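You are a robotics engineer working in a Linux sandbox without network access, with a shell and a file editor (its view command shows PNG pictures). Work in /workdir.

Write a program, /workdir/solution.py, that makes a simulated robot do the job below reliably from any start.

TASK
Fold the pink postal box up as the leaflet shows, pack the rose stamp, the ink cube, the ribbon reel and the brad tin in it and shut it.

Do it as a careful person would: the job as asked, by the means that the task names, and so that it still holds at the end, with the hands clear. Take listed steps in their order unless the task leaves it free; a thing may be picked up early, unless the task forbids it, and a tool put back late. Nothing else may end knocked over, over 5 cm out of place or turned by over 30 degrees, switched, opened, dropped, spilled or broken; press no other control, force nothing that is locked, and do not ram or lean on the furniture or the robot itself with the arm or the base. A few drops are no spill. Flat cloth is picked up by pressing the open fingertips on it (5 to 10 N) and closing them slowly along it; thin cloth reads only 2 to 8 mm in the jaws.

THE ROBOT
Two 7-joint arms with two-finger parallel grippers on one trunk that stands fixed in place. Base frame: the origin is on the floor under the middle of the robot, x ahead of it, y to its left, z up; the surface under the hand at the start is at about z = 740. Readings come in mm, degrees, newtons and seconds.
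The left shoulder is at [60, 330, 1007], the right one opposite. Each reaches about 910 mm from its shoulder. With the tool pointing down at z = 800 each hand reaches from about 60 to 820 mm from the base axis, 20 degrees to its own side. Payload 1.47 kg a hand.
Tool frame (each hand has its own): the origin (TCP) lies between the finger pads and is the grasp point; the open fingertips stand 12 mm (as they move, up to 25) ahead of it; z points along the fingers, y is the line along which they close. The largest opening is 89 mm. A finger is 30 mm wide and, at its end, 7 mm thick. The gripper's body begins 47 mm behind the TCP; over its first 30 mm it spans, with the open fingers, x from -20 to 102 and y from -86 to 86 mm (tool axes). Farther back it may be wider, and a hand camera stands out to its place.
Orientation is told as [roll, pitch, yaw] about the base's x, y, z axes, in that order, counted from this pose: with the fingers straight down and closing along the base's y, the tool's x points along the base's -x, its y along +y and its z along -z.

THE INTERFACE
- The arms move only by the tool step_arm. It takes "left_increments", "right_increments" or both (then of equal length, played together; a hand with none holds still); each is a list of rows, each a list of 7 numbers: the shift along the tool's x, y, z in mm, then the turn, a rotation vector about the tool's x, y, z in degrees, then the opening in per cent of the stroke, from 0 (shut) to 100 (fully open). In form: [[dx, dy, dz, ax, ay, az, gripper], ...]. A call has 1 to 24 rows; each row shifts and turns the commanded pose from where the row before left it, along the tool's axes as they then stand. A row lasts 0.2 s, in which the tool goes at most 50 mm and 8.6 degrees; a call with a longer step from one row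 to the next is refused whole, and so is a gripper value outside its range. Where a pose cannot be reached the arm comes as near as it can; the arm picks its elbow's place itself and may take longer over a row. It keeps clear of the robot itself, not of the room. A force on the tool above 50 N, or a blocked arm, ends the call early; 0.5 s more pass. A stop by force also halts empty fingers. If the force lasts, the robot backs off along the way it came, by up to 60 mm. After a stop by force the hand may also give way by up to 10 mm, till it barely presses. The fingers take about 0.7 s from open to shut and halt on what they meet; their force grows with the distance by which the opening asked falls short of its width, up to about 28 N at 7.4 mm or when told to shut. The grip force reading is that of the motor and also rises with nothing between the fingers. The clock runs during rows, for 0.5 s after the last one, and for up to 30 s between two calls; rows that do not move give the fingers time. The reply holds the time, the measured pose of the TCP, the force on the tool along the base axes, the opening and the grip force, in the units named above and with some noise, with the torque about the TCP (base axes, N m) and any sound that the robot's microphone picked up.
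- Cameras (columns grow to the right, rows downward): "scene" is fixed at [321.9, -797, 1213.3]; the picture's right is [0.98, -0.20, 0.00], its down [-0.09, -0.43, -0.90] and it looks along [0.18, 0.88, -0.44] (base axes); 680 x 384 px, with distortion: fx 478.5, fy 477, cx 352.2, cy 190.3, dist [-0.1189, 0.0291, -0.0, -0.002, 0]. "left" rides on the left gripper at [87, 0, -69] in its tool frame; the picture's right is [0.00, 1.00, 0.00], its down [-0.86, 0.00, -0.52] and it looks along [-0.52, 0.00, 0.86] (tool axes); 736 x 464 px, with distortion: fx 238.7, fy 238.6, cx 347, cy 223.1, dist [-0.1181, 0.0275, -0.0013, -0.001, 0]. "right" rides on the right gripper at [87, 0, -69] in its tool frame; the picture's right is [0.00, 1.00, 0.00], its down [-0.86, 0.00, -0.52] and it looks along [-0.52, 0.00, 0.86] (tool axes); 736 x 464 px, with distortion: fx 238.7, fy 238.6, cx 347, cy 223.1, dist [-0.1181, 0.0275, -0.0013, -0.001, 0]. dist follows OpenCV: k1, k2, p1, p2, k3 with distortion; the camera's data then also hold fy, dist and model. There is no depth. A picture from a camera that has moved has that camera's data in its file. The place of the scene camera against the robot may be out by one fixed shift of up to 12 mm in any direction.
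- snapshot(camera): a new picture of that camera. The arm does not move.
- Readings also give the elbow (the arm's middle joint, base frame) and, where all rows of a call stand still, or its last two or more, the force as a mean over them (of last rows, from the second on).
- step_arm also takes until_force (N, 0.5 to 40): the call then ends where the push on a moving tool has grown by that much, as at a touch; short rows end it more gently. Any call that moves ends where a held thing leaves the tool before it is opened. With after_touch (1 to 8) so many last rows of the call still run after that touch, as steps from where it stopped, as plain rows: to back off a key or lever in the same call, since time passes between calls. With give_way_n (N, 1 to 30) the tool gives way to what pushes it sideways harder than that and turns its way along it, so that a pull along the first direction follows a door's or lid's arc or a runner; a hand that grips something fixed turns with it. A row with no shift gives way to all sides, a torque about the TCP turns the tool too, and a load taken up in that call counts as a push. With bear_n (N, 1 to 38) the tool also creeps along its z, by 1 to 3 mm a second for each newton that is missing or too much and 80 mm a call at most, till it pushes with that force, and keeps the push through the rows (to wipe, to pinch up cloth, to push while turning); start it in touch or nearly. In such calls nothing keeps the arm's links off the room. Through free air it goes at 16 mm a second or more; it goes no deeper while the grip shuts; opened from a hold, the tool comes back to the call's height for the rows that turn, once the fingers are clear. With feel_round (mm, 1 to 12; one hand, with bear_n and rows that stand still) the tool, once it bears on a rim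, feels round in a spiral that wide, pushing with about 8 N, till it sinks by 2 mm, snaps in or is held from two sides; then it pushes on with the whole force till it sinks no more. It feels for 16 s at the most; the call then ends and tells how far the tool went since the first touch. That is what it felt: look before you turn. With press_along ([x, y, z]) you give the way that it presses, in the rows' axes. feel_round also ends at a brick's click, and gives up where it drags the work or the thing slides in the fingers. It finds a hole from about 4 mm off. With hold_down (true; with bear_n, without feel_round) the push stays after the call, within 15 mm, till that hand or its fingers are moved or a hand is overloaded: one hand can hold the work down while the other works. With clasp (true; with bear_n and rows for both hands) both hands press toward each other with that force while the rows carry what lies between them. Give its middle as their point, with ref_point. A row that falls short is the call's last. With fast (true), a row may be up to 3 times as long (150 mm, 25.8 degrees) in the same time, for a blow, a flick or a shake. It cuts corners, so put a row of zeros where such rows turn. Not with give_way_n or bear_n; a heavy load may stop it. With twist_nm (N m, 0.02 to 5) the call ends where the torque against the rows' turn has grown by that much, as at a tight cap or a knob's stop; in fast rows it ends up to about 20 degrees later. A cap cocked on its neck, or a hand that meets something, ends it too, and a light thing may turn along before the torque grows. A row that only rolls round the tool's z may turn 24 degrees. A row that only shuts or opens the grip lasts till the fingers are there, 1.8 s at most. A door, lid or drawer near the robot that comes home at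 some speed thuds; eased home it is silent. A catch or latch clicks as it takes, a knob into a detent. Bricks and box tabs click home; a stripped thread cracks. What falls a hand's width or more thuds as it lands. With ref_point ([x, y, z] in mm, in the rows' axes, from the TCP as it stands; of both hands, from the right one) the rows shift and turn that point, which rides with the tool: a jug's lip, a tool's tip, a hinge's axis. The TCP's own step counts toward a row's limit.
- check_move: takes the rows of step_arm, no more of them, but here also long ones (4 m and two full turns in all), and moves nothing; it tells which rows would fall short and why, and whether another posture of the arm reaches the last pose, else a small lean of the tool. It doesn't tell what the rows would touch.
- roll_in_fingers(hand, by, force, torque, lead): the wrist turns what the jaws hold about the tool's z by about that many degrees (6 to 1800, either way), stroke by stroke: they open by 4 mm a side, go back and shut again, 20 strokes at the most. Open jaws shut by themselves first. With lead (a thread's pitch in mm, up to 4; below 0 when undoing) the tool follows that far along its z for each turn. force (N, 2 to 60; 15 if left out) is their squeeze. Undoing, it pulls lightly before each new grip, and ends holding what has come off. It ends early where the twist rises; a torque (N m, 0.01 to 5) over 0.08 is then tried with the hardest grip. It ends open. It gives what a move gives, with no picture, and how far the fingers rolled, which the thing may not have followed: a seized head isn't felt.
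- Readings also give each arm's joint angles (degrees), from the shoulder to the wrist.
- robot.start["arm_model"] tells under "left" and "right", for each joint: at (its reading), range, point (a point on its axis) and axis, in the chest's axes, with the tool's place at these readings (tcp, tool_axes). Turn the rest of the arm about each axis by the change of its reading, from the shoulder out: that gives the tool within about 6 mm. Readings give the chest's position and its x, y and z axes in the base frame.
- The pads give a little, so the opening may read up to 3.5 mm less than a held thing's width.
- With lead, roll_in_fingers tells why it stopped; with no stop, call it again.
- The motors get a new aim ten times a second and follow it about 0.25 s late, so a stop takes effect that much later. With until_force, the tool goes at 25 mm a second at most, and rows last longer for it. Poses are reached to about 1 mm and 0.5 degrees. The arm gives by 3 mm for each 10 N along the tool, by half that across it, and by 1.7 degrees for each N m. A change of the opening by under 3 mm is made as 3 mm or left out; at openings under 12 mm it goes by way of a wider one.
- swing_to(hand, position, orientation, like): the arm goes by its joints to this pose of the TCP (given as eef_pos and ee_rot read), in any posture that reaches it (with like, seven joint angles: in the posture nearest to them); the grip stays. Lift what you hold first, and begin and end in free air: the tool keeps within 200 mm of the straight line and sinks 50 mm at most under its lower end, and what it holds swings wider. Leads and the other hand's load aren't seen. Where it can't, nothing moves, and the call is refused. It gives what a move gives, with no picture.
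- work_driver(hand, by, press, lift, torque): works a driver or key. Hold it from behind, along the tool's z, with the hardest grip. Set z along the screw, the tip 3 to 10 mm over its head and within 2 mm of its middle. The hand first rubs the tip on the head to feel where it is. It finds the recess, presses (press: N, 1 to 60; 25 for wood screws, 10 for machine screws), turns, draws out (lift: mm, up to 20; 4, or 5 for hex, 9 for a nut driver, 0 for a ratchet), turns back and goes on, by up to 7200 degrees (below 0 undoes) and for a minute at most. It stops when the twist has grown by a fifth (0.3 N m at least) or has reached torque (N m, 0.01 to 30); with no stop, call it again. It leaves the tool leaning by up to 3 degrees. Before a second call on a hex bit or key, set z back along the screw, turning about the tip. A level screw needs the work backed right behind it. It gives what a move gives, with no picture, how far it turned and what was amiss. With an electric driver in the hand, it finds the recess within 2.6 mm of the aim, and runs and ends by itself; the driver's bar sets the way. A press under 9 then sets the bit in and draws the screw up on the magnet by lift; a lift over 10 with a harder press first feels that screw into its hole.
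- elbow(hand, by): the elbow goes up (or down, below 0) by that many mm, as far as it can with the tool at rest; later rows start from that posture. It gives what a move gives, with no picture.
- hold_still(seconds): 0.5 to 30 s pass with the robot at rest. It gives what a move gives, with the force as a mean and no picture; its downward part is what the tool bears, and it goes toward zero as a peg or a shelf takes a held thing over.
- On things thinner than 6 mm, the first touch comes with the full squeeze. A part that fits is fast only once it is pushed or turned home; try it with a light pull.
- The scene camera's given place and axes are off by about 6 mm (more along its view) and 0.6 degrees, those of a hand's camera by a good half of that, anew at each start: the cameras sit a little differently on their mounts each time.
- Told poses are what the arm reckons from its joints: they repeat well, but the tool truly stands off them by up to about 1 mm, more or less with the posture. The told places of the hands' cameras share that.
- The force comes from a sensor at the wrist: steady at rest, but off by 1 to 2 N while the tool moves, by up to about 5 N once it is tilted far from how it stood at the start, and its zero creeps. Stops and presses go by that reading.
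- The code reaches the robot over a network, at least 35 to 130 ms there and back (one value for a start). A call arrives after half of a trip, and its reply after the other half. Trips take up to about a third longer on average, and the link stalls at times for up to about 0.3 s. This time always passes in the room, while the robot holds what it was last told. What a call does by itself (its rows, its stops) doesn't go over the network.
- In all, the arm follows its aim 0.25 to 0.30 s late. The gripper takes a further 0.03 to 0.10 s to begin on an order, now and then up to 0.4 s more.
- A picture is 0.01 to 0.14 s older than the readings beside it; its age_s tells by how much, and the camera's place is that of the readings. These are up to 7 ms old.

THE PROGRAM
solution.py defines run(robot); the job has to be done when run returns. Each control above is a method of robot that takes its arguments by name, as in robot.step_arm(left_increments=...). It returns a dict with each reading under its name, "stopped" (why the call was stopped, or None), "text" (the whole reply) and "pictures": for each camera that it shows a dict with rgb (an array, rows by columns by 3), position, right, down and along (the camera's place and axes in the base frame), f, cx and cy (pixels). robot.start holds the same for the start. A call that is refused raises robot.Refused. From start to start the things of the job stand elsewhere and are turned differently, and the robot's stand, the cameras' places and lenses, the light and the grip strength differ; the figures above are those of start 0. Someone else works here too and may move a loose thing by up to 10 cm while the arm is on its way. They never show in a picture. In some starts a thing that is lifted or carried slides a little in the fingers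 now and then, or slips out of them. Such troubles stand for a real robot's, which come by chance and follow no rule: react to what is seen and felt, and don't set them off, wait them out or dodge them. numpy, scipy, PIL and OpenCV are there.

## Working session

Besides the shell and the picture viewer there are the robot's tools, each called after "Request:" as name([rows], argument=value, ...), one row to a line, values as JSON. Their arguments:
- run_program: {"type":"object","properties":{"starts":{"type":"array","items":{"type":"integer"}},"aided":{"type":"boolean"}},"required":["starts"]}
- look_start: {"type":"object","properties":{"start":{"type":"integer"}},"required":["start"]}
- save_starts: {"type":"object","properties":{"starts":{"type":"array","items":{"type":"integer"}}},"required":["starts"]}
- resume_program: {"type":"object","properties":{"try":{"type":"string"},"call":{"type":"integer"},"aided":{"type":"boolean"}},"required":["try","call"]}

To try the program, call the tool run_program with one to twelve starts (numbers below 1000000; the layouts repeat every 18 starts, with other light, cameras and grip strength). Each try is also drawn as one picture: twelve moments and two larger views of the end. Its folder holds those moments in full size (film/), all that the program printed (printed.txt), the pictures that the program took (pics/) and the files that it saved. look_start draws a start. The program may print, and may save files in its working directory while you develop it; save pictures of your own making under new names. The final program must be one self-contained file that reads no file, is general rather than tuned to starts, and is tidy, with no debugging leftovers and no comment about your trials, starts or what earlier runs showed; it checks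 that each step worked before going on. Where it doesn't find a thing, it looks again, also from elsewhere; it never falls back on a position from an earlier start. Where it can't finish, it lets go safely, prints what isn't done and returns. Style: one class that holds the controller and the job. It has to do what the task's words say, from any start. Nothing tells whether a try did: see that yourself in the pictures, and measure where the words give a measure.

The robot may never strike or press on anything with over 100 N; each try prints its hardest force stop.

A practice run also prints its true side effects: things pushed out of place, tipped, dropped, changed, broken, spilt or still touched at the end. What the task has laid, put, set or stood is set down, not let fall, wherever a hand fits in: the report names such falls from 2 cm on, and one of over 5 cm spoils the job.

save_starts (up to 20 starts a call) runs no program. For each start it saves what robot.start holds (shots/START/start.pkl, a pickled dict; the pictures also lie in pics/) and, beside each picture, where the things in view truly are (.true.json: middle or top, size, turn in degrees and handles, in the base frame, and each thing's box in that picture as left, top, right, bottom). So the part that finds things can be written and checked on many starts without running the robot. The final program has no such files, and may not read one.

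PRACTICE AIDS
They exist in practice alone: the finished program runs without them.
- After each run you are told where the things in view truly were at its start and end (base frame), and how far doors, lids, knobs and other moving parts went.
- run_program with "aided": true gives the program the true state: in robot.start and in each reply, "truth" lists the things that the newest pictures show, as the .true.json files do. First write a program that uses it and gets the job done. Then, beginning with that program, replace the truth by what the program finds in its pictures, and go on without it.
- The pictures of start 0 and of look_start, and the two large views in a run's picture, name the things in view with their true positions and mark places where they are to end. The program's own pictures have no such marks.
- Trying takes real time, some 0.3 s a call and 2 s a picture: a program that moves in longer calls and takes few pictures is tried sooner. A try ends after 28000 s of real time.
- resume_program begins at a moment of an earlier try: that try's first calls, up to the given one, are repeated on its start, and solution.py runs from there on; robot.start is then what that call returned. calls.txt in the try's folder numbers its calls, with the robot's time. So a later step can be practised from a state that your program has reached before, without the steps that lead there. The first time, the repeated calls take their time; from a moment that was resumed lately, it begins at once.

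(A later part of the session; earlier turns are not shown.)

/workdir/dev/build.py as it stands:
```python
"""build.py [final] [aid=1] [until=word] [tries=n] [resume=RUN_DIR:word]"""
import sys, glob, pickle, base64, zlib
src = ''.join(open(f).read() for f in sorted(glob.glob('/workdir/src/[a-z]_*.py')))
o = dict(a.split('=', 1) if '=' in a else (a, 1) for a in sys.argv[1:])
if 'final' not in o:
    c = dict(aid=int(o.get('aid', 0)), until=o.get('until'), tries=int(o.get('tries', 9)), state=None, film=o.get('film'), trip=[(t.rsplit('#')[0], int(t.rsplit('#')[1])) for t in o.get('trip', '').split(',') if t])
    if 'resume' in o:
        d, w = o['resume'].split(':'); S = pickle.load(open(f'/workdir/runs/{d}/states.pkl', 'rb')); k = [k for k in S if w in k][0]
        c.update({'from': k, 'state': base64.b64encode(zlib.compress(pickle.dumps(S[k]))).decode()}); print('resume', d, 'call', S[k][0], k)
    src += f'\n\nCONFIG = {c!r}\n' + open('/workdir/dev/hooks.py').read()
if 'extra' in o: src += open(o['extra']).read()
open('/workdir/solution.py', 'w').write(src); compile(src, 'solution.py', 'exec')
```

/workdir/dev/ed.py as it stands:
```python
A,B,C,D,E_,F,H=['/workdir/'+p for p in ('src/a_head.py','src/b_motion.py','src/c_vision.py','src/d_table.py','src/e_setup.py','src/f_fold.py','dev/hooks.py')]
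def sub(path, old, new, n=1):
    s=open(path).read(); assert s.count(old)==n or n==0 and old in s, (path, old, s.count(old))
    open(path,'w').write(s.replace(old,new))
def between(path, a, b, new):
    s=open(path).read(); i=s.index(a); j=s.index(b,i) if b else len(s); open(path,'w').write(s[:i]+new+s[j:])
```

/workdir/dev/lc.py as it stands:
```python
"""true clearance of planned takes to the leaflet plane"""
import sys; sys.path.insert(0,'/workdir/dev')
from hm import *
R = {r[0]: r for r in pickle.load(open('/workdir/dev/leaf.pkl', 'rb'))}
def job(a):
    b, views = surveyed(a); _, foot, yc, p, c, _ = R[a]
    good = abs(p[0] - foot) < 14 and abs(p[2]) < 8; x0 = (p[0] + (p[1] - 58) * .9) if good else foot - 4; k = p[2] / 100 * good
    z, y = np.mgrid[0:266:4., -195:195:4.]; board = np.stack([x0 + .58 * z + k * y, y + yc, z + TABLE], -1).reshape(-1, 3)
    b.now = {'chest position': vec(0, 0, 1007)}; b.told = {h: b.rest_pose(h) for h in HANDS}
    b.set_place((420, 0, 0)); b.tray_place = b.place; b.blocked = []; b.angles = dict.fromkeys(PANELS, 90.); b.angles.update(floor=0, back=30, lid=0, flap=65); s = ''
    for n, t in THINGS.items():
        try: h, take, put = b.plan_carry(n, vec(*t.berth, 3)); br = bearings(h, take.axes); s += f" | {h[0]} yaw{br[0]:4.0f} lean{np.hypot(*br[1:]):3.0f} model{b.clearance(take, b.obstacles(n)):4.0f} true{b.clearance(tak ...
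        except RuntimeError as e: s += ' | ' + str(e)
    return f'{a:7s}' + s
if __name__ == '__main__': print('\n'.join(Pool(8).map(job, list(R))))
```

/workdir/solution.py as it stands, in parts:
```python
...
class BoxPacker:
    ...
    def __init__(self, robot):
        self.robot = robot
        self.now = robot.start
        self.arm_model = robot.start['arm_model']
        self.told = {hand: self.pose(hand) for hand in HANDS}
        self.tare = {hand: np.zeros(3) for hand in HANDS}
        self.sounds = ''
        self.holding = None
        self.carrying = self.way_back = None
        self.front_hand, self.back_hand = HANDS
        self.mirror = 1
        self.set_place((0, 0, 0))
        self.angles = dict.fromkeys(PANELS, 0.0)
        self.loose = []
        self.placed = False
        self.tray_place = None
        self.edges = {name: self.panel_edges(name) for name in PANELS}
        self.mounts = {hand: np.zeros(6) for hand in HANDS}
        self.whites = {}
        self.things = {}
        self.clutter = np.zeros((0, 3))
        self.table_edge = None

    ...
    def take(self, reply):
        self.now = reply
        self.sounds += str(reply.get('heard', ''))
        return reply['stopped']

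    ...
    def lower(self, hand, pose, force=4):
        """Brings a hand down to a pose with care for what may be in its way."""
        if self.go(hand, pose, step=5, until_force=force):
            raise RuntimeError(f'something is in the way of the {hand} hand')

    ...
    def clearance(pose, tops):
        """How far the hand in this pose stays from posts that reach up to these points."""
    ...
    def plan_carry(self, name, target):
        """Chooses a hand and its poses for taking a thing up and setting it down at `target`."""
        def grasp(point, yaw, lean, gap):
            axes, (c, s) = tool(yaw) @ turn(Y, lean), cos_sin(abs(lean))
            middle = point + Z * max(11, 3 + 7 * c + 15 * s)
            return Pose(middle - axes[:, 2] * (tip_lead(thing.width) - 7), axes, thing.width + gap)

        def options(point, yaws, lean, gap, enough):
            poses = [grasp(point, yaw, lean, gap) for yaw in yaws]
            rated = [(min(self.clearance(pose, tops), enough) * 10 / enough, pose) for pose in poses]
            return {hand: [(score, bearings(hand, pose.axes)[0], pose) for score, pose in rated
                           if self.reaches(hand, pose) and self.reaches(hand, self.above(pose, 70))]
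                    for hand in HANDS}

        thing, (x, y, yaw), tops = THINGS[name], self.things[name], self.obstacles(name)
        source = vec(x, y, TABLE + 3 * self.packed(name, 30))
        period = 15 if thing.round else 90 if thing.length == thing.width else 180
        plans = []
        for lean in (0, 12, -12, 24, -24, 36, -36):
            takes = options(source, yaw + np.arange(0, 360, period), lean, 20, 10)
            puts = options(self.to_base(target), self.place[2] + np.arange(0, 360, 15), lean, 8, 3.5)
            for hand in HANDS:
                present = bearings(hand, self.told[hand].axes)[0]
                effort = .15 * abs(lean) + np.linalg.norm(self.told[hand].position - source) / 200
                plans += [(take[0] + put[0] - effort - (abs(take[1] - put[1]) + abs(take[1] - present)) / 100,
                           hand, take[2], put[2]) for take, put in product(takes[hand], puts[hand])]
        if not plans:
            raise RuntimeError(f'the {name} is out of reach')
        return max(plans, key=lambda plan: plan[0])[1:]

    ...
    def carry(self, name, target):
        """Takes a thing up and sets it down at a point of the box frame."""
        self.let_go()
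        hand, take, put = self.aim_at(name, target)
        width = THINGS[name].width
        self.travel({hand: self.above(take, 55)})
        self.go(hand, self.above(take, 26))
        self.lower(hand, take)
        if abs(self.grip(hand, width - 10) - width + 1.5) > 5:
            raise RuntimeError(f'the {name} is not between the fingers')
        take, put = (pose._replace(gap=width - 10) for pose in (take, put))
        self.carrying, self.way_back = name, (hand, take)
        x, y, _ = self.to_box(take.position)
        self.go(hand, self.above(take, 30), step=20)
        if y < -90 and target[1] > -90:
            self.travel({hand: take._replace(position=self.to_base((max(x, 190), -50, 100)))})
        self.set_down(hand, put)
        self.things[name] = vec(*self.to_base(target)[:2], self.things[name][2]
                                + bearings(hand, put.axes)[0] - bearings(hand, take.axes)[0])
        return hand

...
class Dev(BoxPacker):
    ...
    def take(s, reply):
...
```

View /workdir/pics/v.png

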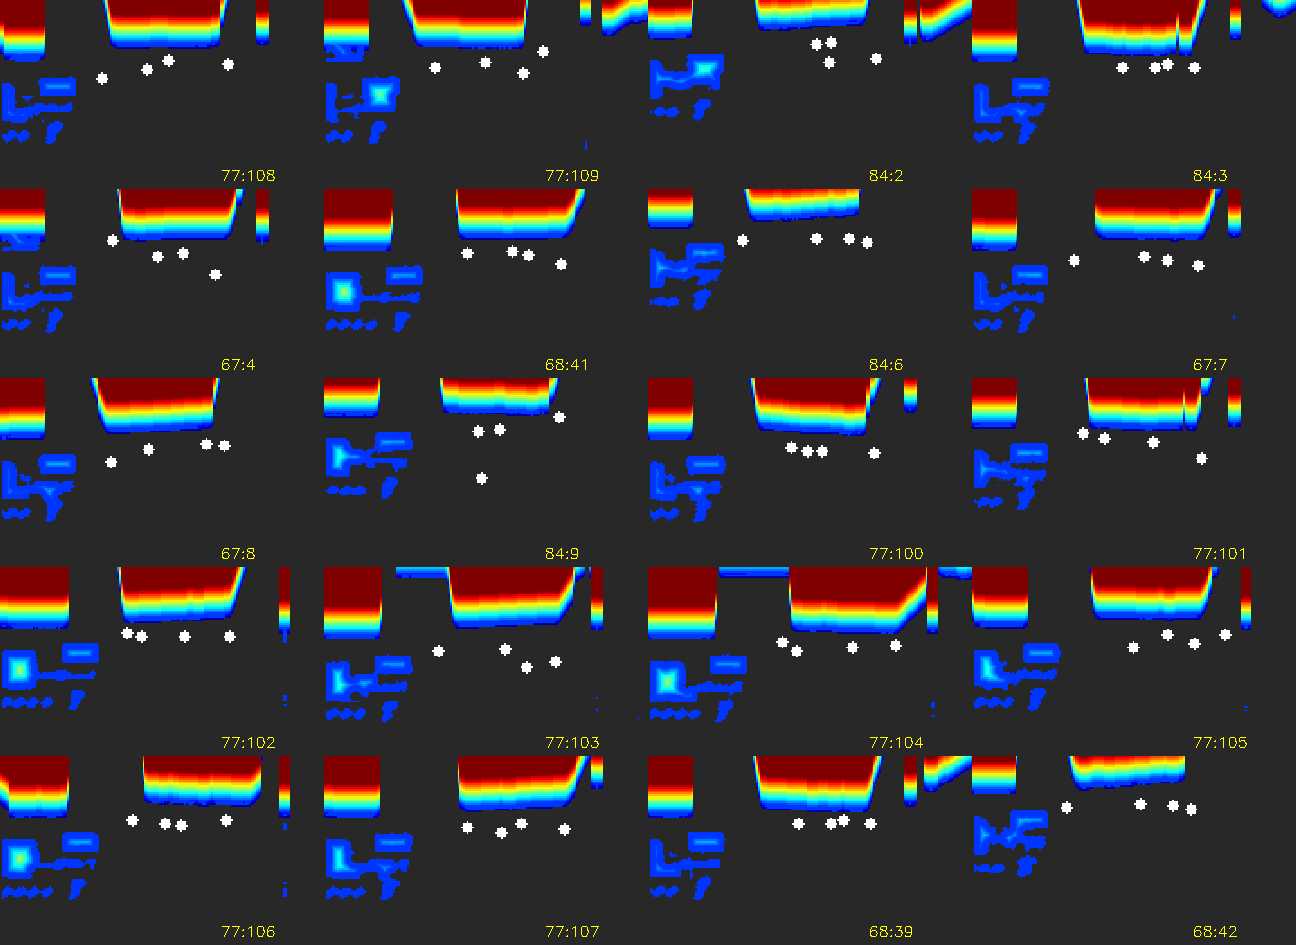

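```bash
cd /workdir/dev; python3 - <<'E'
from ed import *
sub(B, "        self.carrying = self.way_back = None\n", "        self.carrying = self.way_back = None\n        self.blocked = []\n")
sub(E_, '''        def options(point, yaws, lean, gap, enough):
            poses = [grasp(point, yaw, lean, gap) for yaw in yaws]
            rated = [(min(self.clearance(pose, tops), enough) * 10 / enough, pose) for pose in poses]
''', '''        def options(point, yaws, lean, gap, enough, blocked=()):
            poses = [grasp(point, yaw, lean, gap) for yaw in yaws]
            rated = [(min(self.clearance(pose, tops), enough) * 10 / enough
                      - 6 * sum(abs(pose.axes - axes).max() < .3 for axes in blocked), pose)
                     for pose in poses]
''')
sub(E_, "lean, 20, 10)", "lean, 20, 10, self.blocked)")
sub(E_, '''        """Chooses a hand and its poses for taking a thing up and setting it down at `target`."""''',
'''        """Chooses a hand and its poses for taking a thing up and setting it down at `target`.
        Ways of taking it in which the hand has met something are shunned."""''')
sub(E_, '''        self.lower(hand, take)
''', '''        self.blocked.append(take.axes)
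        self.lower(hand, take)
        self.blocked.clear()
''')
E
cd ..; python3 dev/lc.py 2>&1 | grep -v Warn | cut -c1-200 | head -8; grep -n "clutter" src/*.py; python3 dev/build.py final; python3 -m pyflakes solution.py 2>&1 | head; awk 'length>112' solution.py | wc -l; wc -l solution.py
```

```text
77:108  | l yaw 117 lean  0 model  50 true  50 | l yaw 162 lean  0 model  22 true  23 | r yaw-180 lean 12 model  18 true  20 | r yaw-180 lean 12 model  36 true  50
77:109  | l yaw 225 lean  0 model  22 true  36 | l yaw 234 lean  0 model  13 true  27 | r yaw-225 lean 12 model  30 true  45 | r yaw-180 lean 12 model  25 true  47
84:2    | r yaw-198 lean  0 model  20 true  50 | r yaw-108 lean 24 model  20 true  26 | r yaw-225 lean 12 model  42 true  50 | r yaw-105 lean 12 model  12 true  16
84:3    | l yaw  27 lean  0 model  12 true  16 | r yaw -99 lean 24 model   4 true   1 | l yaw 135 lean 24 model  10 true  10 | r yaw-210 lean 12 model  12 true  30
67:4    | l yaw 171 lean  0 model   9 true  26 | l yaw  99 lean  0 model  18 true  24 | r yaw-255 lean 12 model  10 true  11 | r yaw -60 lean 24 model  12 true  50
68:41   | l yaw  90 lean  0 model  16 true  20 | r yaw-252 lean  0 model   6 true  10 | r yaw-240 lean 12 model  11 true  16 | r yaw-180 lean 12 model  47 true  50
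84:6    | l yaw 198 lean  0 model  22 true  48 | r yaw-153 lean 12 model  33 true  33 | r yaw-240 lean 12 model  20 true  38 | r yaw-180 lean 12 model  10 true  50
67:7    | l yaw  90 lean  0 model  50 true  50 | r yaw-243 lean  0 model  17 true  24 | r yaw-225 lean 12 model  31 true  39 | r yaw-180 lean 12 model  31 true  44
src/b_motion.py:25:        self.clutter = np.zeros((0, 3))
src/b_motion.py:176:        tops = [self.clutter]
src/d_table.py:71:        clutter = (np.nansum(marks, 0) > .5 * seen) & ~known & (grid[..., 0] > self.table_edge + 12)
src/d_table.py:72:        clutter = ndimage.binary_fill_holes(ndimage.binary_closing(clutter, iterations=2))
src/d_table.py:73:        clutter = ndimage.binary_opening(clutter)
src/d_table.py:75:        board = ndimage.maximum_filter(np.maximum.accumulate(clutter & beyond).cumsum(0), (3, 11))
src/d_table.py:76:        depth = 4 * np.maximum(ndimage.distance_transform_edt(clutter), board)
src/d_table.py:77:        grid[..., 2] += np.clip(1.7 * depth, 45 * clutter, 260)
src/d_table.py:78:        self.clutter = grid[::2, ::2][depth[::2, ::2] > 0]
src/e_setup.py:66:            crowding = (self.room_distance(clutter, place) < 12).sum()
src/e_setup.py:69:        clutter = self.clutter[self.clutter[:, 0] < 720]
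src/e_setup.py:81:                       cKDTree(np.r_[self.clutter[:, :2], [(0, 0)]]).query(spots[:, :2])[0] - 20], 0)
python3.13: No module named pyflakes
0
1494 solution.py
```

Request:
run_program(starts=[110,111,112,113,114,115,116,117,118,119])

```text
start 110: the program ran to its end; ended at 888 s after 539 calls; force stops 0; side effects: none; picture: runs/085_start110/film.png
truly, at the start (base frame, mm): pink postal box middle [513.0, 88.0, 741.0], turned 131.0 degrees; rose stamp middle [665.0, -80.0, 750.0], turned -15.0 degrees; pink postal box inside top [511.0, 87.0, 743.0], turned 131.0 degrees; ink cube middle [741.0, -27.0, 750.0], turned 69.0 degrees; ribbon reel middle [673.0, -290.0, 750.0], turned 68.0 degrees; brad tin middle [750.0, -93.0, 750.0], turned -173.0 degrees; pink postal box right back ear middle [362.0, 99.0, 741.0], turned to 0.0 degrees (shut 90.0, open 0.0); pink postal box left lid wing middle [416.0, -124.0, 741.0], turned to 0.0 degrees (shut 90.0, open 0.0); pink postal box right side middle [442.0, 169.0, 741.0], turned to 0.0 degrees (shut 90.0, open 0.0); pink postal box back wall middle [432.0, 18.0, 741.0], turned to -0.0 degrees (shut 90.0, open 0.0); pink postal box right lid wing middle [289.0, 22.0, 741.0], turned to 0.0 degrees (shut 90.0, open 0.0); pink postal box left back ear middle [502.0, -62.0, 741.0], turned to 0.0 degrees (shut 90.0, open 0.0); pink postal box lid middle [355.0, -49.0, 741.0], turned to -0.0 degrees (shut 90.0, open 0.0); pink postal box lid flap middle [281.0, -113.0, 741.0], turned to -0.0 degrees (shut 90.0, open 0.0); pink postal box right front ear middle [523.0, 240.0, 741.0], turned to -0.0 degrees (shut 90.0, open 0.0); pink postal box front wall middle [593.0, 159.0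, 741.0], turned to -0.0 degrees (shut 90.0, open 0.0)
truly, at the end (base frame, mm): pink postal box middle [439.0, -2.0, 741.0], turned 179.0 degrees; rose stamp middle [405.0, -38.0, 753.0], turned 29.0 degrees; pink postal box inside top [439.0, -4.0, 743.0], turned 179.0 degrees; ink cube middle [473.0, -42.0, 753.0], turned 89.0 degrees; ribbon reel middle [576.0, 186.0, 750.0], turned 65.0 degrees; brad tin middle [473.0, 28.0, 753.0], turned -175.0 degrees; crank middle [449.0, 465.0, 750.0], turned 0.0 degrees; feed table middle [554.0, 430.0, 765.0], turned -90.0 degrees; pink postal box lid flap middle [437.0, -82.0, 940.0], turned to 65.0 degrees (shut 90.0, open 0.0); pink postal box lid middle [437.0, -109.0, 857.0], turned to 45.7 degrees (shut 90.0, open 0.0); feed table middle [554.0, 560.0, 765.0], turned -90.0 degrees; thumb nut middle [439.0, 600.0, 747.0], turned -90.0 degrees; pink postal box right lid wing middle [360.0, -87.0, 858.0], turned to 89.2 degrees (shut 90.0, open 0.0); pink postal box left lid wing middle [514.0, -91.0, 858.0], turned to 89.6 degrees (shut 90.0, open 0.0); thumb nut middle [439.0, 660.0, 747.0], turned -90.0 degrees; bridge plate middle [654.0, 460.0, 755.0], turned -90.0 degrees
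truly, parts that move: pink postal box right back ear turns from 90 (shut) to 0 (open) degrees: 0 at the start, -68 to 156.8 on the way, 89.7 at the end; pink postal box left lid wing turns from 90 (shut) to 0 (open) degrees: 0 at the start, 0 to 154.4 on the way, 89.6 at the end; pink postal box right side turns from 90 (shut) to 0 (open) degrees: 0 at the start, 0 to 157.7 on the way, 91 at the end; pink postal box back wall turns from 90 (shut) to 0 (open) degrees: -0 at the start, -1.3 to 90.5 on the way, 50 at the end; pink postal box right lid wing turns from 90 (shut) to 0 (open) degrees: 0 at the start, -0.3 to 156.3 on the way, 89.2 at the end; pink postal box left back ear turns from 90 (shut) to 0 (open) degrees: 0 at the start, -75.2 to 156.7 on the way, 90 at the end; pink postal box lid turns from 90 (shut) to 0 (open) degrees: -0 at the start, -4.2 to 78.3 on the way, 45.7 at the end; pink postal box lid flap turns from 90 (shut) to 0 (open) degrees: -0 at the start, -49.5 to 113.8 on the way, 65 at the end
Stopped: could not shut the lid. Not done: shut the lid.

start 111: the program ran to its end; ended at 710 s after 433 calls; force stops 0; side effects: none; picture: runs/085_start111/film.png
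truly, at the start (base frame, mm): pink postal box middle [470.0, -68.0, 741.0], turned 4.0 degrees; rose stamp middle [642.0, 53.0, 750.0], turned -157.0 degrees; pink postal box inside top [470.0, -66.0, 743.0], turned 4.0 degrees; ink cube middle [654.0, -149.0, 750.0], turned 173.0 degrees; ribbon reel middle [643.0, -89.0, 750.0], turned 174.0 degrees; brad tin middle [644.0, -270.0, 750.0], turned -132.0 degrees; pink postal box left lid wing middle [358.0, 137.0, 741.0], turned to 0.0 degrees (shut 90.0, open 0.0); pink postal box left back ear middle [356.0, 30.0, 741.0], turned to 0.0 degrees (shut 90.0, open 0.0); pink postal box lid middle [455.0, 141.0, 741.0], turned to 0.0 degrees (shut 90.0, open 0.0); pink postal box left front ear middle [372.0, -183.0, 741.0], turned to -0.0 degrees (shut 90.0, open 0.0); pink postal box back wall middle [462.0, 39.0, 741.0], turned to -0.0 degrees (shut 90.0, open 0.0); pink postal box inner wall middle [483.0, -232.0, 741.0], turned to 0.0 degrees (shut 90.0, open 0.0); pink postal box wall top middle [481.0, -204.0, 741.0], turned to -0.0 degrees (shut 90.0, open 0.0); pink postal box front wall middle [479.0, -175.0, 741.0], turned to -0.0 degrees (shut 90.0, open 0.0); pink postal box lid flap middle [447.0, 238.0, 741.0], turned to 0.0 degrees (shut 90.0, open 0.0); pink postal box left side middle [364.0, -76.0, 741.0], turned to -0.0 degrees (shut 90.0, open 0.0)
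truly, at the end (base frame, mm): pink postal box middle [398.0, -56.0, 741.0], turned 6.0 degrees; pink postal box wall top middle [407.0, -134.0, 793.0], turned to 89.4 degrees (shut 90.0, open 0.0); pink postal box front wall middle [407.0, -138.0, 767.0], turned to 89.4 degrees (shut 90.0, open 0.0); pink postal box lid flap middle [406.0, -126.0, 771.0], turned to 87.2 degrees (shut 90.0, open 0.0); pink postal box back wall middle [390.0, 26.0, 767.0], turned to 87.5 degrees (shut 90.0, open 0.0); pink postal box inner wall middle [406.0, -131.0, 767.0], turned to 89.8 degrees (shut 90.0, open 0.0); pink postal box lid middle [398.0, -49.0, 792.0], turned to 92.5 degrees (shut 90.0, open 0.0); pink postal box right lid wing middle [474.0, -45.0, 773.0], turned to 91.9 degrees (shut 90.0, open 0.0); pink postal box right side middle [479.0, -48.0, 767.0], turned to 91.2 degrees (shut 90.0, open 0.0); pink postal box left lid wing middle [322.0, -60.0, 773.0], turned to 92.7 degrees (shut 90.0, open 0.0); pink postal box left side middle [318.0, -65.0, 767.0], turned to 91.2 degrees (shut 90.0, open 0.0); feed table middle [454.0, 430.0, 765.0], turned -90.0 degrees; postal box leaflet middle [796.0, -23.0, 873.0], turned -92.0 degrees; crank middle [349.0, 465.0, 750.0], turned 0.0 degrees; bridge plate middle [554.0, 460.0, 755.0], turned -90.0 degrees
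truly, parts that move: pink postal box left lid wing turns from 90 (shut) to 0 (open) degrees: 0 at the start, 0 to 156.5 on the way, 92.7 at the end; pink postal box left back ear turns from 90 (shut) to 0 (open) degrees: 0 at the start, -72 to 157.8 on the way, 89.5 at the end; pink postal box lid turns from 90 (shut) to 0 (open) degrees: 0 at the start, -4.3 to 92.5 on the way, 92.5 at the end; pink postal box left front ear turns from 90 (shut) to 0 (open) degrees: -0 at the start, -72 to 154.2 on the way, 89.6 at the end; pink postal box back wall turns from 90 (shut) to 0 (open) degrees: -0 at the start, -1.4 to 90.5 on the way, 87.5 at the end; pink postal box inner wall turns from 90 (shut) to 0 (open) degrees: 0 at the start, 0 to 137.9 on the way, 89.8 at the end; pink postal box wall top turns from 90 (shut) to 0 (open) degrees: -0 at the start, -0 to 94.6 on the way, 89.4 at the end; pink postal box front wall turns from 90 (shut) to 0 (open) degrees: -0 at the start, -0.2 to 90.6 on the way, 89.4 at the end
The box is folded, packed and shut.

start 112: the program ran to its end; ended at 689 s after 430 calls; force stops 0; side effects: none; picture: runs/085_start112/film.png
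truly, at the start (base frame, mm): pink postal box middle [445.0, 161.0, 741.0], turned 151.0 degrees; rose stamp middle [710.0, 222.0, 750.0], turned 168.0 degrees; pink postal box inside top [444.0, 159.0, 743.0], turned 151.0 degrees; ink cube middle [644.0, 19.0, 750.0], turned 100.0 degrees; ribbon reel middle [652.0, -92.0, 750.0], turned 57.0 degrees; brad tin middle [558.0, -233.0, 750.0], turned 47.0 degrees; pink postal box front wall middle [496.0, 255.0, 741.0], turned to -0.0 degrees (shut 90.0, open 0.0); pink postal box wall top middle [510.0, 280.0, 741.0], turned to -0.0 degrees (shut 90.0, open 0.0); pink postal box inner wall middle [524.0, 305.0, 741.0], turned to 0.0 degrees (shut 90.0, open 0.0); pink postal box right front ear middle [402.0, 306.0, 741.0], turned to -0.0 degrees (shut 90.0, open 0.0); pink postal box left front ear middle [590.0, 204.0, 741.0], turned to -0.0 degrees (shut 90.0, open 0.0); pink postal box right side middle [351.0, 212.0, 741.0], turned to -0.0 degrees (shut 90.0, open 0.0); feed table middle [454.0, 430.0, 765.0], turned -90.0 degrees; pink postal box left lid wing middle [428.0, -72.0, 741.0], turned to 0.0 degrees (shut 90.0, open 0.0); pink postal box left side middle [539.0, 109.0, 741.0], turned to -0.0 degrees (shut 90.0, open 0.0); pink postal box lid flap middle [298.0, -109.0, 741.0], turned to 0.0 degrees (shut 90.0, open 0.0)
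truly, at the end (base frame, mm): pink postal box middle [416.0, 10.0, 741.0], turned 173.0 degrees; pink postal box wall top middle [426.0, 88.0, 793.0], turned to 89.7 degrees (shut 90.0, open 0.0); pink postal box front wall middle [427.0, 91.0, 767.0], turned to 89.4 degrees (shut 90.0, open 0.0); pink postal box back wall middle [406.0, -72.0, 767.0], turned to 87.6 degrees (shut 90.0, open 0.0); pink postal box inner wall middle [426.0, 84.0, 767.0], turned to 89.5 degrees (shut 90.0, open 0.0); pink postal box lid flap middle [425.0, 80.0, 769.0], turned to 86.4 degrees (shut 90.0, open 0.0); pink postal box lid middle [416.0, 3.0, 791.0], turned to 93.3 degrees (shut 90.0, open 0.0); pink postal box left lid wing middle [492.0, -4.0, 772.0], turned to 92.0 degrees (shut 90.0, open 0.0); pink postal box left side middle [497.0, 0.0, 767.0], turned to 91.3 degrees (shut 90.0, open 0.0); pink postal box right side middle [336.0, 20.0, 767.0], turned to 91.3 degrees (shut 90.0, open 0.0); feed table middle [454.0, 430.0, 765.0], turned -90.0 degrees; bridge plate middle [554.0, 460.0, 755.0], turned -90.0 degrees; crank middle [349.0, 465.0, 750.0], turned 0.0 degrees; postal box leaflet middle [817.0, -61.0, 873.0], turned -89.0 degrees; feed table middle [454.0, 560.0, 765.0], turned -90.0 degrees
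truly, parts that move: pink postal box front wall turns from 90 (shut) to 0 (open) degrees: -0 at the start, -0.2 to 90.6 on the way, 89.4 at the end; pink postal box wall top turns from 90 (shut) to 0 (open) degrees: -0 at the start, -0 to 94.9 on the way, 89.7 at the end; pink postal box inner wall turns from 90 (shut) to 0 (open) degrees: 0 at the start, 0 to 139 on the way, 89.5 at the end; pink postal box right front ear turns from 90 (shut) to 0 (open) degrees: -0 at the start, -73.1 to 158.4 on the way, 89.6 at the end; pink postal box left front ear turns from 90 (shut) to 0 (open) degrees: -0 at the start, -75.4 to 156.4 on the way, 89.6 at the end; pink postal box right side turns from 90 (shut) to 0 (open) degrees: -0 at the start, -0 to 159.3 on the way, 91.3 at the end; pink postal box left lid wing turns from 90 (shut) to 0 (open) degrees: 0 at the start, -0.1 to 155.1 on the way, 92 at the end; pink postal box left side turns from 90 (shut) to 0 (open) degrees: -0 at the start, -0 to 160 on the way, 91.3 at the end
The box is folded, packed and shut.

start 113: the program ran to its end; ended at 873 s after 535 calls; force stops 0; side effects: none; picture: runs/085_start113/film.png
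truly, at the start (base frame, mm): pink postal box middle [452.0, 7.0, 741.0], turned -178.0 degrees; rose stamp middle [657.0, 87.0, 750.0], turned -90.0 degrees; pink postal box inside top [453.0, 6.0, 743.0], turned -178.0 degrees; ink cube middle [667.0, -120.0, 750.0], turned -166.0 degrees; ribbon reel middle [646.0, -192.0, 750.0], turned -149.0 degrees; brad tin middle [603.0, -330.0, 750.0], turned -7.0 degrees; pink postal box lid middle [461.0, -202.0, 741.0], turned to 0.0 degrees (shut 90.0, open 0.0); pink postal box lid flap middle [465.0, -299.0, 741.0], turned to 0.0 degrees (shut 90.0, open 0.0); pink postal box left lid wing middle [557.0, -201.0, 741.0], turned to 0.0 degrees (shut 90.0, open 0.0); pink postal box right lid wing middle [364.0, -209.0, 741.0], turned to 0.0 degrees (shut 90.0, open 0.0); pink postal box wall top middle [447.0, 143.0, 741.0], turned to -0.0 degrees (shut 90.0, open 0.0); pink postal box back wall middle [457.0, -100.0, 741.0], turned to -0.0 degrees (shut 90.0, open 0.0); pink postal box inner wall middle [446.0, 172.0, 741.0], turned to -0.0 degrees (shut 90.0, open 0.0); pink postal box front wall middle [448.0, 114.0, 741.0], turned to -0.0 degrees (shut 90.0, open 0.0); pink postal box right front ear middle [341.0, 110.0, 741.0], turned to -0.0 degrees (shut 90.0, open 0.0); pink postal box left back ear middle [564.0, -95.0, 741.0], turned to 0.0 degrees (shut 90.0, open 0.0)
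truly, at the end (base frame, mm): pink postal box middle [418.0, 0.0, 741.0], turned 177.0 degrees; pink postal box wall top middle [423.0, 79.0, 793.0], turned to 86.6 degrees (shut 90.0, open 0.0); pink postal box lid flap middle [423.0, 70.0, 774.0], turned to 88.0 degrees (shut 90.0, open 0.0); pink postal box front wall middle [423.0, 82.0, 767.0], turned to 89.5 degrees (shut 90.0, open 0.0); pink postal box back wall middle [414.0, -82.0, 767.0], turned to 87.4 degrees (shut 90.0, open 0.0); pink postal box inner wall middle [423.0, 75.0, 768.0], turned to 92.5 degrees (shut 90.0, open 0.0); pink postal box lid middle [418.0, -7.0, 794.0], turned to 91.5 degrees (shut 90.0, open 0.0); pink postal box left lid wing middle [495.0, -8.0, 774.0], turned to 90.9 degrees (shut 90.0, open 0.0); pink postal box left side middle [499.0, -5.0, 767.0], turned to 91.2 degrees (shut 90.0, open 0.0); pink postal box right lid wing middle [342.0, 1.0, 774.0], turned to 91.2 degrees (shut 90.0, open 0.0); pink postal box right side middle [338.0, 5.0, 767.0], turned to 91.2 degrees (shut 90.0, open 0.0); feed table middle [454.0, 330.0, 765.0], turned -90.0 degrees; crank middle [349.0, 365.0, 750.0], turned 0.0 degrees; bridge plate middle [554.0, 360.0, 755.0], turned -90.0 degrees; feed table middle [454.0, 460.0, 765.0], turned -90.0 degrees; postal box leaflet middle [819.0, -120.0, 873.0], turned -90.0 degrees
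truly, parts that move: pink postal box lid turns from 90 (shut) to 0 (open) degrees: 0 at the start, -3.8 to 91.5 on the way, 91.5 at the end; pink postal box lid flap turns from 90 (shut) to 0 (open) degrees: 0 at the start, -48.7 to 113.9 on the way, 88 at the end; pink postal box left lid wing turns from 90 (shut) to 0 (open) degrees: 0 at the start, 0 to 155.8 on the way, 90.9 at the end; pink postal box right lid wing turns from 90 (shut) to 0 (open) degrees: 0 at the start, 0 to 156 on the way, 91.2 at the end; pink postal box wall top turns from 90 (shut) to 0 (open) degrees: -0 at the start, -0 to 94.9 on the way, 86.6 at the end; pink postal box back wall turns from 90 (shut) to 0 (open) degrees: -0 at the start, -1.5 to 90.5 on the way, 87.4 at the end; pink postal box inner wall turns from 90 (shut) to 0 (open) degrees: -0 at the start, -0 to 138.6 on the way, 92.5 at the end; pink postal box front wall turns from 90 (shut) to 0 (open) degrees: -0 at the start, -0.2 to 90.6 on the way, 89.5 at the end
The box is folded, packed and shut.

start 114: the program ran to its end; ended at 693 s after 414 calls; force stops 0; side effects: none; picture: runs/085_start114/film.png
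truly, at the start (base frame, mm): pink postal box middle [559.0, 60.0, 741.0], turned 167.0 degrees; rose stamp middle [716.0, 297.0, 750.0], turned 18.0 degrees; pink postal box inside top [558.0, 59.0, 743.0], turned 167.0 degrees; ink cube middle [723.0, -28.0, 750.0], turned 26.0 degrees; ribbon reel middle [717.0, -172.0, 750.0], turned 57.0 degrees; brad tin middle [700.0, -253.0, 750.0], turned 4.0 degrees; pink postal box lid flap middle [488.0, -238.0, 741.0], turned to 0.0 degrees (shut 90.0, open 0.0); pink postal box lid middle [510.0, -143.0, 741.0], turned to 0.0 degrees (shut 90.0, open 0.0); pink postal box right lid wing middle [415.0, -124.0, 741.0], turned to 0.0 degrees (shut 90.0, open 0.0); pink postal box left lid wing middle [604.0, -169.0, 741.0], turned to 0.0 degrees (shut 90.0, open 0.0); pink postal box right front ear middle [479.0, 190.0, 741.0], turned to -0.0 degrees (shut 90.0, open 0.0); pink postal box back wall middle [534.0, -44.0, 741.0], turned to -0.0 degrees (shut 90.0, open 0.0); pink postal box right side middle [454.0, 85.0, 741.0], turned to -0.0 degrees (shut 90.0, open 0.0); pink postal box right back ear middle [430.0, -19.0, 741.0], turned to 0.0 degrees (shut 90.0, open 0.0); pink postal box left back ear middle [638.0, -68.0, 741.0], turned to 0.0 degrees (shut 90.0, open 0.0); pink postal box front wall middle [583.0, 165.0, 741.0], turned to -0.0 degrees (shut 90.0, open 0.0)
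truly, at the end (base frame, mm): pink postal box middle [437.0, 13.0, 741.0], turned 178.0 degrees; pink postal box wall top middle [440.0, 91.0, 792.0], turned to 90.8 degrees (shut 90.0, open 0.0); pink postal box front wall middle [440.0, 95.0, 767.0], turned to 89.5 degrees (shut 90.0, open 0.0); pink postal box lid flap middle [439.0, 83.0, 770.0], turned to 86.8 degrees (shut 90.0, open 0.0); pink postal box back wall middle [433.0, -70.0, 767.0], turned to 87.6 degrees (shut 90.0, open 0.0); pink postal box inner wall middle [440.0, 88.0, 767.0], turned to 88.4 degrees (shut 90.0, open 0.0); pink postal box lid middle [436.0, 6.0, 792.0], turned to 92.9 degrees (shut 90.0, open 0.0); pink postal box left lid wing middle [513.0, 6.0, 772.0], turned to 92.0 degrees (shut 90.0, open 0.0); pink postal box left side middle [517.0, 10.0, 767.0], turned to 91.3 degrees (shut 90.0, open 0.0); pink postal box right side middle [356.0, 16.0, 767.0], turned to 91.3 degrees (shut 90.0, open 0.0); feed table middle [554.0, 430.0, 765.0], turned -90.0 degrees; crank middle [449.0, 465.0, 750.0], turned 0.0 degrees; bridge plate middle [654.0, 460.0, 755.0], turned -90.0 degrees; feed table middle [554.0, 560.0, 765.0], turned -90.0 degrees
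truly, parts that move: pink postal box lid flap turns from 90 (shut) to 0 (open) degrees: 0 at the start, -48.5 to 113.7 on the way, 86.8 at the end; pink postal box lid turns from 90 (shut) to 0 (open) degrees: 0 at the start, -3.5 to 92.9 on the way, 92.9 at the end; pink postal box right lid wing turns from 90 (shut) to 0 (open) degrees: 0 at the start, 0 to 156.4 on the way, 92.5 at the end; pink postal box left lid wing turns from 90 (shut) to 0 (open) degrees: 0 at the start, 0 to 155.7 on the way, 92 at the end; pink postal box right front ear turns from 90 (shut) to 0 (open) degrees: -0 at the start, -71.7 to 158.8 on the way, 89.6 at the end; pink postal box back wall turns from 90 (shut) to 0 (open) degrees: -0 at the start, -1.2 to 90.5 on the way, 87.6 at the end; pink postal box right side turns from 90 (shut) to 0 (open) degrees: -0 at the start, -0 to 158.9 on the way, 91.3 at the end; pink postal box right back ear turns from 90 (shut) to 0 (open) degrees: 0 at the start, -71.7 to 158 on the way, 89.5 at the end
The box is folded, packed and shut.

start 115: the program ran to its end; ended at 645 s after 407 calls; force stops 0; side effects: none; picture: runs/085_start115/film.png
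truly, at the start (base frame, mm): pink postal box middle [455.0, -61.0, 741.0], turned 173.0 degrees; rose stamp middle [624.0, 265.0, 750.0], turned -88.0 degrees; pink postal box inside top [455.0, -63.0, 743.0], turned 173.0 degrees; ink cube middle [641.0, -43.0, 750.0], turned 121.0 degrees; ribbon reel middle [600.0, -285.0, 750.0], turned -162.0 degrees; brad tin middle [622.0, -149.0, 750.0], turned 172.0 degrees; pink postal box inner wall middle [477.0, 102.0, 741.0], turned to -0.0 degrees (shut 90.0, open 0.0); pink postal box wall top middle [473.0, 74.0, 741.0], turned to -0.0 degrees (shut 90.0, open 0.0); pink postal box front wall middle [469.0, 45.0, 741.0], turned to -0.0 degrees (shut 90.0, open 0.0); pink postal box left front ear middle [575.0, 31.0, 741.0], turned to -0.0 degrees (shut 90.0, open 0.0); pink postal box right front ear middle [363.0, 59.0, 741.0], turned to -0.0 degrees (shut 90.0, open 0.0); pink postal box back wall middle [441.0, -168.0, 741.0], turned to -0.0 degrees (shut 90.0, open 0.0); pink postal box lid middle [428.0, -269.0, 741.0], turned to 0.0 degrees (shut 90.0, open 0.0); feed table middle [454.0, 430.0, 765.0], turned -90.0 degrees; pink postal box right back ear middle [335.0, -153.0, 741.0], turned to 0.0 degrees (shut 90.0, open 0.0); pink postal box right lid wing middle [332.0, -259.0, 741.0], turned to 0.0 degrees (shut 90.0, open 0.0)
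truly, at the end (base frame, mm): pink postal box middle [421.0, 12.0, 741.0], turned 180.0 degrees; pink postal box wall top middle [421.0, 91.0, 793.0], turned to 89.7 degrees (shut 90.0, open 0.0); pink postal box front wall middle [421.0, 94.0, 767.0], turned to 89.4 degrees (shut 90.0, open 0.0); pink postal box lid flap middle [421.0, 83.0, 772.0], turned to 87.4 degrees (shut 90.0, open 0.0); pink postal box back wall middle [420.0, -70.0, 767.0], turned to 87.5 degrees (shut 90.0, open 0.0); pink postal box inner wall middle [421.0, 87.0, 767.0], turned to 89.5 degrees (shut 90.0, open 0.0); pink postal box lid middle [421.0, 5.0, 793.0], turned to 92.3 degrees (shut 90.0, open 0.0); pink postal box left lid wing middle [497.0, 8.0, 773.0], turned to 92.6 degrees (shut 90.0, open 0.0); pink postal box left side middle [502.0, 12.0, 767.0], turned to 91.3 degrees (shut 90.0, open 0.0); pink postal box right lid wing middle [345.0, 9.0, 773.0], turned to 92.9 degrees (shut 90.0, open 0.0); pink postal box right side middle [340.0, 13.0, 767.0], turned to 91.3 degrees (shut 90.0, open 0.0); feed table middle [454.0, 430.0, 765.0], turned -90.0 degrees; crank middle [349.0, 465.0, 750.0], turned 0.0 degrees; bridge plate middle [554.0, 460.0, 755.0], turned -90.0 degrees; postal box leaflet middle [819.0, -75.0, 873.0], turned -91.0 degrees; feed table middle [454.0, 560.0, 765.0], turned -90.0 degrees
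truly, parts that move: pink postal box inner wall turns from 90 (shut) to 0 (open) degrees: -0 at the start, -0 to 139 on the way, 89.5 at the end; pink postal box wall top turns from 90 (shut) to 0 (open) degrees: -0 at the start, -0 to 94.6 on the way, 89.7 at the end; pink postal box front wall turns from 90 (shut) to 0 (open) degrees: -0 at the start, -0.2 to 90.6 on the way, 89.4 at the end; pink postal box left front ear turns from 90 (shut) to 0 (open) degrees: -0 at the start, -75.4 to 154.4 on the way, 89.6 at the end; pink postal box right front ear turns from 90 (shut) to 0 (open) degrees: -0 at the start, -72.9 to 158.8 on the way, 89.6 at the end; pink postal box back wall turns from 90 (shut) to 0 (open) degrees: -0 at the start, -0.8 to 90.5 on the way, 87.5 at the end; pink postal box lid turns from 90 (shut) to 0 (open) degrees: 0 at the start, -3.9 to 92.3 on the way, 92.3 at the end; pink postal box right back ear turns from 90 (shut) to 0 (open) degrees: 0 at the start, -72.9 to 158.9 on the way, 89.5 at the end
The box is folded, packed and shut.

start 116: the program ran to its end; ended at 755 s after 472 calls; force stops 0; side effects: none; picture: runs/085_start116/film.png
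truly, at the start (base frame, mm): pink postal box middle [407.0, 77.0, 741.0], turned -162.0 degrees; rose stamp middle [565.0, 226.0, 750.0], turned -55.0 degrees; pink postal box inside top [407.0, 75.0, 743.0], turned -162.0 degrees; ink cube middle [624.0, 56.0, 750.0], turned 77.0 degrees; ribbon reel middle [647.0, -196.0, 750.0], turned 86.0 degrees; brad tin middle [637.0, -276.0, 750.0], turned -112.0 degrees; pink postal box right lid wing middle [379.0, -155.0, 741.0], turned to 0.0 degrees (shut 90.0, open 0.0); pink postal box lid flap middle [500.0, -215.0, 741.0], turned to 0.0 degrees (shut 90.0, open 0.0); pink postal box lid middle [470.0, -122.0, 741.0], turned to 0.0 degrees (shut 90.0, open 0.0); pink postal box wall top middle [365.0, 207.0, 741.0], turned to -0.0 degrees (shut 90.0, open 0.0); pink postal box inner wall middle [356.0, 234.0, 741.0], turned to -0.0 degrees (shut 90.0, open 0.0); pink postal box front wall middle [374.0, 179.0, 741.0], turned to -0.0 degrees (shut 90.0, open 0.0); pink postal box left front ear middle [476.0, 212.0, 741.0], turned to -0.0 degrees (shut 90.0, open 0.0); pink postal box right back ear middle [337.0, -57.0, 741.0], turned to 0.0 degrees (shut 90.0, open 0.0); pink postal box back wall middle [439.0, -25.0, 741.0], turned to -0.0 degrees (shut 90.0, open 0.0); pink postal box left lid wing middle [564.0, -96.0, 741.0], turned to 0.0 degrees (shut 90.0, open 0.0)
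truly, at the end (base frame, mm): pink postal box middle [419.0, 18.0, 741.0], turned -178.0 degrees; pink postal box wall top middle [417.0, 96.0, 793.0], turned to 88.9 degrees (shut 90.0, open 0.0); pink postal box lid flap middle [417.0, 88.0, 773.0], turned to 87.8 degrees (shut 90.0, open 0.0); pink postal box front wall middle [416.0, 100.0, 767.0], turned to 89.4 degrees (shut 90.0, open 0.0); pink postal box inner wall middle [417.0, 92.0, 767.0], turned to 90.3 degrees (shut 90.0, open 0.0); pink postal box back wall middle [422.0, -65.0, 767.0], turned to 87.5 degrees (shut 90.0, open 0.0); pink postal box lid middle [419.0, 11.0, 793.0], turned to 91.8 degrees (shut 90.0, open 0.0); pink postal box left lid wing middle [496.0, 17.0, 774.0], turned to 92.0 degrees (shut 90.0, open 0.0); pink postal box left side middle [500.0, 20.0, 767.0], turned to 91.3 degrees (shut 90.0, open 0.0); pink postal box right lid wing middle [343.0, 12.0, 774.0], turned to 92.5 degrees (shut 90.0, open 0.0); pink postal box right side middle [338.0, 15.0, 767.0], turned to 91.3 degrees (shut 90.0, open 0.0); feed table middle [454.0, 430.0, 765.0], turned -90.0 degrees; crank middle [349.0, 465.0, 750.0], turned 0.0 degrees; bridge plate middle [554.0, 460.0, 755.0], turned -90.0 degrees; postal box leaflet middle [802.0, 18.0, 873.0], turned -87.0 degrees; feed table middle [454.0, 560.0, 765.0], turned -90.0 degrees
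truly, parts that move: pink postal box right lid wing turns from 90 (shut) to 0 (open) degrees: 0 at the start, -0.3 to 156.2 on the way, 92.5 at the end; pink postal box lid flap turns from 90 (shut) to 0 (open) degrees: 0 at the start, -49.1 to 114.1 on the way, 87.8 at the end; pink postal box lid turns from 90 (shut) to 0 (open) degrees: 0 at the start, -4.2 to 91.8 on the way, 91.8 at the end; pink postal box wall top turns from 90 (shut) to 0 (open) degrees: -0 at the start, -0 to 94 on the way, 88.9 at the end; pink postal box inner wall turns from 90 (shut) to 0 (open) degrees: -0 at the start, -0 to 138 on the way, 90.3 at the end; pink postal box front wall turns from 90 (shut) to 0 (open) degrees: -0 at the start, -0.2 to 90.6 on the way, 89.4 at the end; pink postal box left front ear turns from 90 (shut) to 0 (open) degrees: -0 at the start, -74.8 to 157.3 on the way, 89.6 at the end; pink postal box right back ear turns from 90 (shut) to 0 (open) degrees: 0 at the start, -70.5 to 155.5 on the way, 89.5 at the end
The box is folded, packed and shut.

start 117: the program ran to its end; ended at 950 s after 557 calls; force stops 0; side effects: none; picture: runs/085_start117/film.png
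truly, at the start (base frame, mm): pink postal box middle [536.0, -225.0, 741.0], turned 162.0 degrees; rose stamp middle [497.0, 16.0, 750.0], turned -9.0 degrees; pink postal box inside top [535.0, -227.0, 743.0], turned 162.0 degrees; ink cube middle [700.0, 32.0, 750.0], turned 23.0 degrees; ribbon reel middle [712.0, -56.0, 750.0], turned 144.0 degrees; brad tin middle [767.0, -320.0, 750.0], turned 82.0 degrees; pink postal box right front ear middle [466.0, -90.0, 741.0], turned to -0.0 degrees (shut 90.0, open 0.0); pink postal box inner wall middle [586.0, -69.0, 741.0], turned to -0.0 degrees (shut 90.0, open 0.0); pink postal box wall top middle [577.0, -96.0, 741.0], turned to -0.0 degrees (shut 90.0, open 0.0); pink postal box right back ear middle [401.0, -295.0, 741.0], turned to 0.0 degrees (shut 90.0, open 0.0); pink postal box right side middle [433.0, -193.0, 741.0], turned to -0.0 degrees (shut 90.0, open 0.0); pink postal box front wall middle [568.0, -123.0, 741.0], turned to -0.0 degrees (shut 90.0, open 0.0); pink postal box back wall middle [503.0, -328.0, 741.0], turned to -0.0 degrees (shut 90.0, open 0.0); pink postal box right lid wing middle [379.0, -398.0, 741.0], turned to 0.0 degrees (shut 90.0, open 0.0); pink postal box lid middle [472.0, -425.0, 741.0], turned to -0.0 degrees (shut 90.0, open 0.0); feed table middle [554.0, 380.0, 765.0], turned -90.0 degrees
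truly, at the end (base frame, mm): pink postal box middle [437.0, 1.0, 741.0], turned 176.0 degrees; rose stamp middle [397.0, -34.0, 753.0], turned 26.0 degrees; pink postal box inside top [436.0, -1.0, 743.0], turned 176.0 degrees; ink cube middle [467.0, -38.0, 753.0], turned -4.0 degrees; ribbon reel middle [403.0, 34.0, 753.0], turned -115.0 degrees; brad tin middle [766.0, -319.0, 750.0], turned 83.0 degrees; pink postal box lid flap middle [417.0, -261.0, 856.0], turned to 64.7 degrees (shut 90.0, open 0.0); crank middle [449.0, 415.0, 750.0], turned 0.0 degrees; pink postal box right lid wing middle [346.0, -182.0, 819.0], turned to 93.3 degrees (shut 90.0, open 0.0); feed table middle [554.0, 380.0, 765.0], turned -90.0 degrees; pink postal box lid middle [422.0, -194.0, 800.0], turned to -0.4 degrees (shut 90.0, open 0.0); pink postal box left lid wing middle [498.0, -193.0, 819.0], turned to 93.1 degrees (shut 90.0, open 0.0); thumb nut middle [439.0, 550.0, 747.0], turned -90.0 degrees; feed table middle [554.0, 510.0, 765.0], turned -90.0 degrees; thumb nut middle [439.0, 610.0, 747.0], turned -90.0 degrees; bridge plate middle [654.0, 410.0, 755.0], turned -90.0 degrees
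truly, parts that move: pink postal box right front ear turns from 90 (shut) to 0 (open) degrees: -0 at the start, -71.2 to 157.7 on the way, 89.6 at the end; pink postal box inner wall turns from 90 (shut) to 0 (open) degrees: -0 at the start, -0 to 139.1 on the way, 89.3 at the end; pink postal box wall top turns from 90 (shut) to 0 (open) degrees: -0 at the start, -0 to 94.7 on the way, 89.9 at the end; pink postal box right back ear turns from 90 (shut) to 0 (open) degrees: 0 at the start, -71.1 to 155.8 on the way, 89.5 at the end; pink postal box right side turns from 90 (shut) to 0 (open) degrees: -0 at the start, -0 to 158.7 on the way, 91.3 at the end; pink postal box front wall turns from 90 (shut) to 0 (open) degrees: -0 at the start, -0.2 to 90.6 on the way, 89.5 at the end; pink postal box back wall turns from 90 (shut) to 0 (open) degrees: -0 at the start, -1.8 to 34.6 on the way, 27.6 at the end; pink postal box right lid wing turns from 90 (shut) to 0 (open) degrees: 0 at the start, -0.1 to 156.3 on the way, 93.3 at the end
Stopped: could not pack the brad tin: the right hand fell short of its aim. Not done: pack the brad tin, shut the lid.

start 118: the program ran to its end; ended at 817 s after 503 calls; force stops 0; side effects: none; picture: runs/085_start118/film.png
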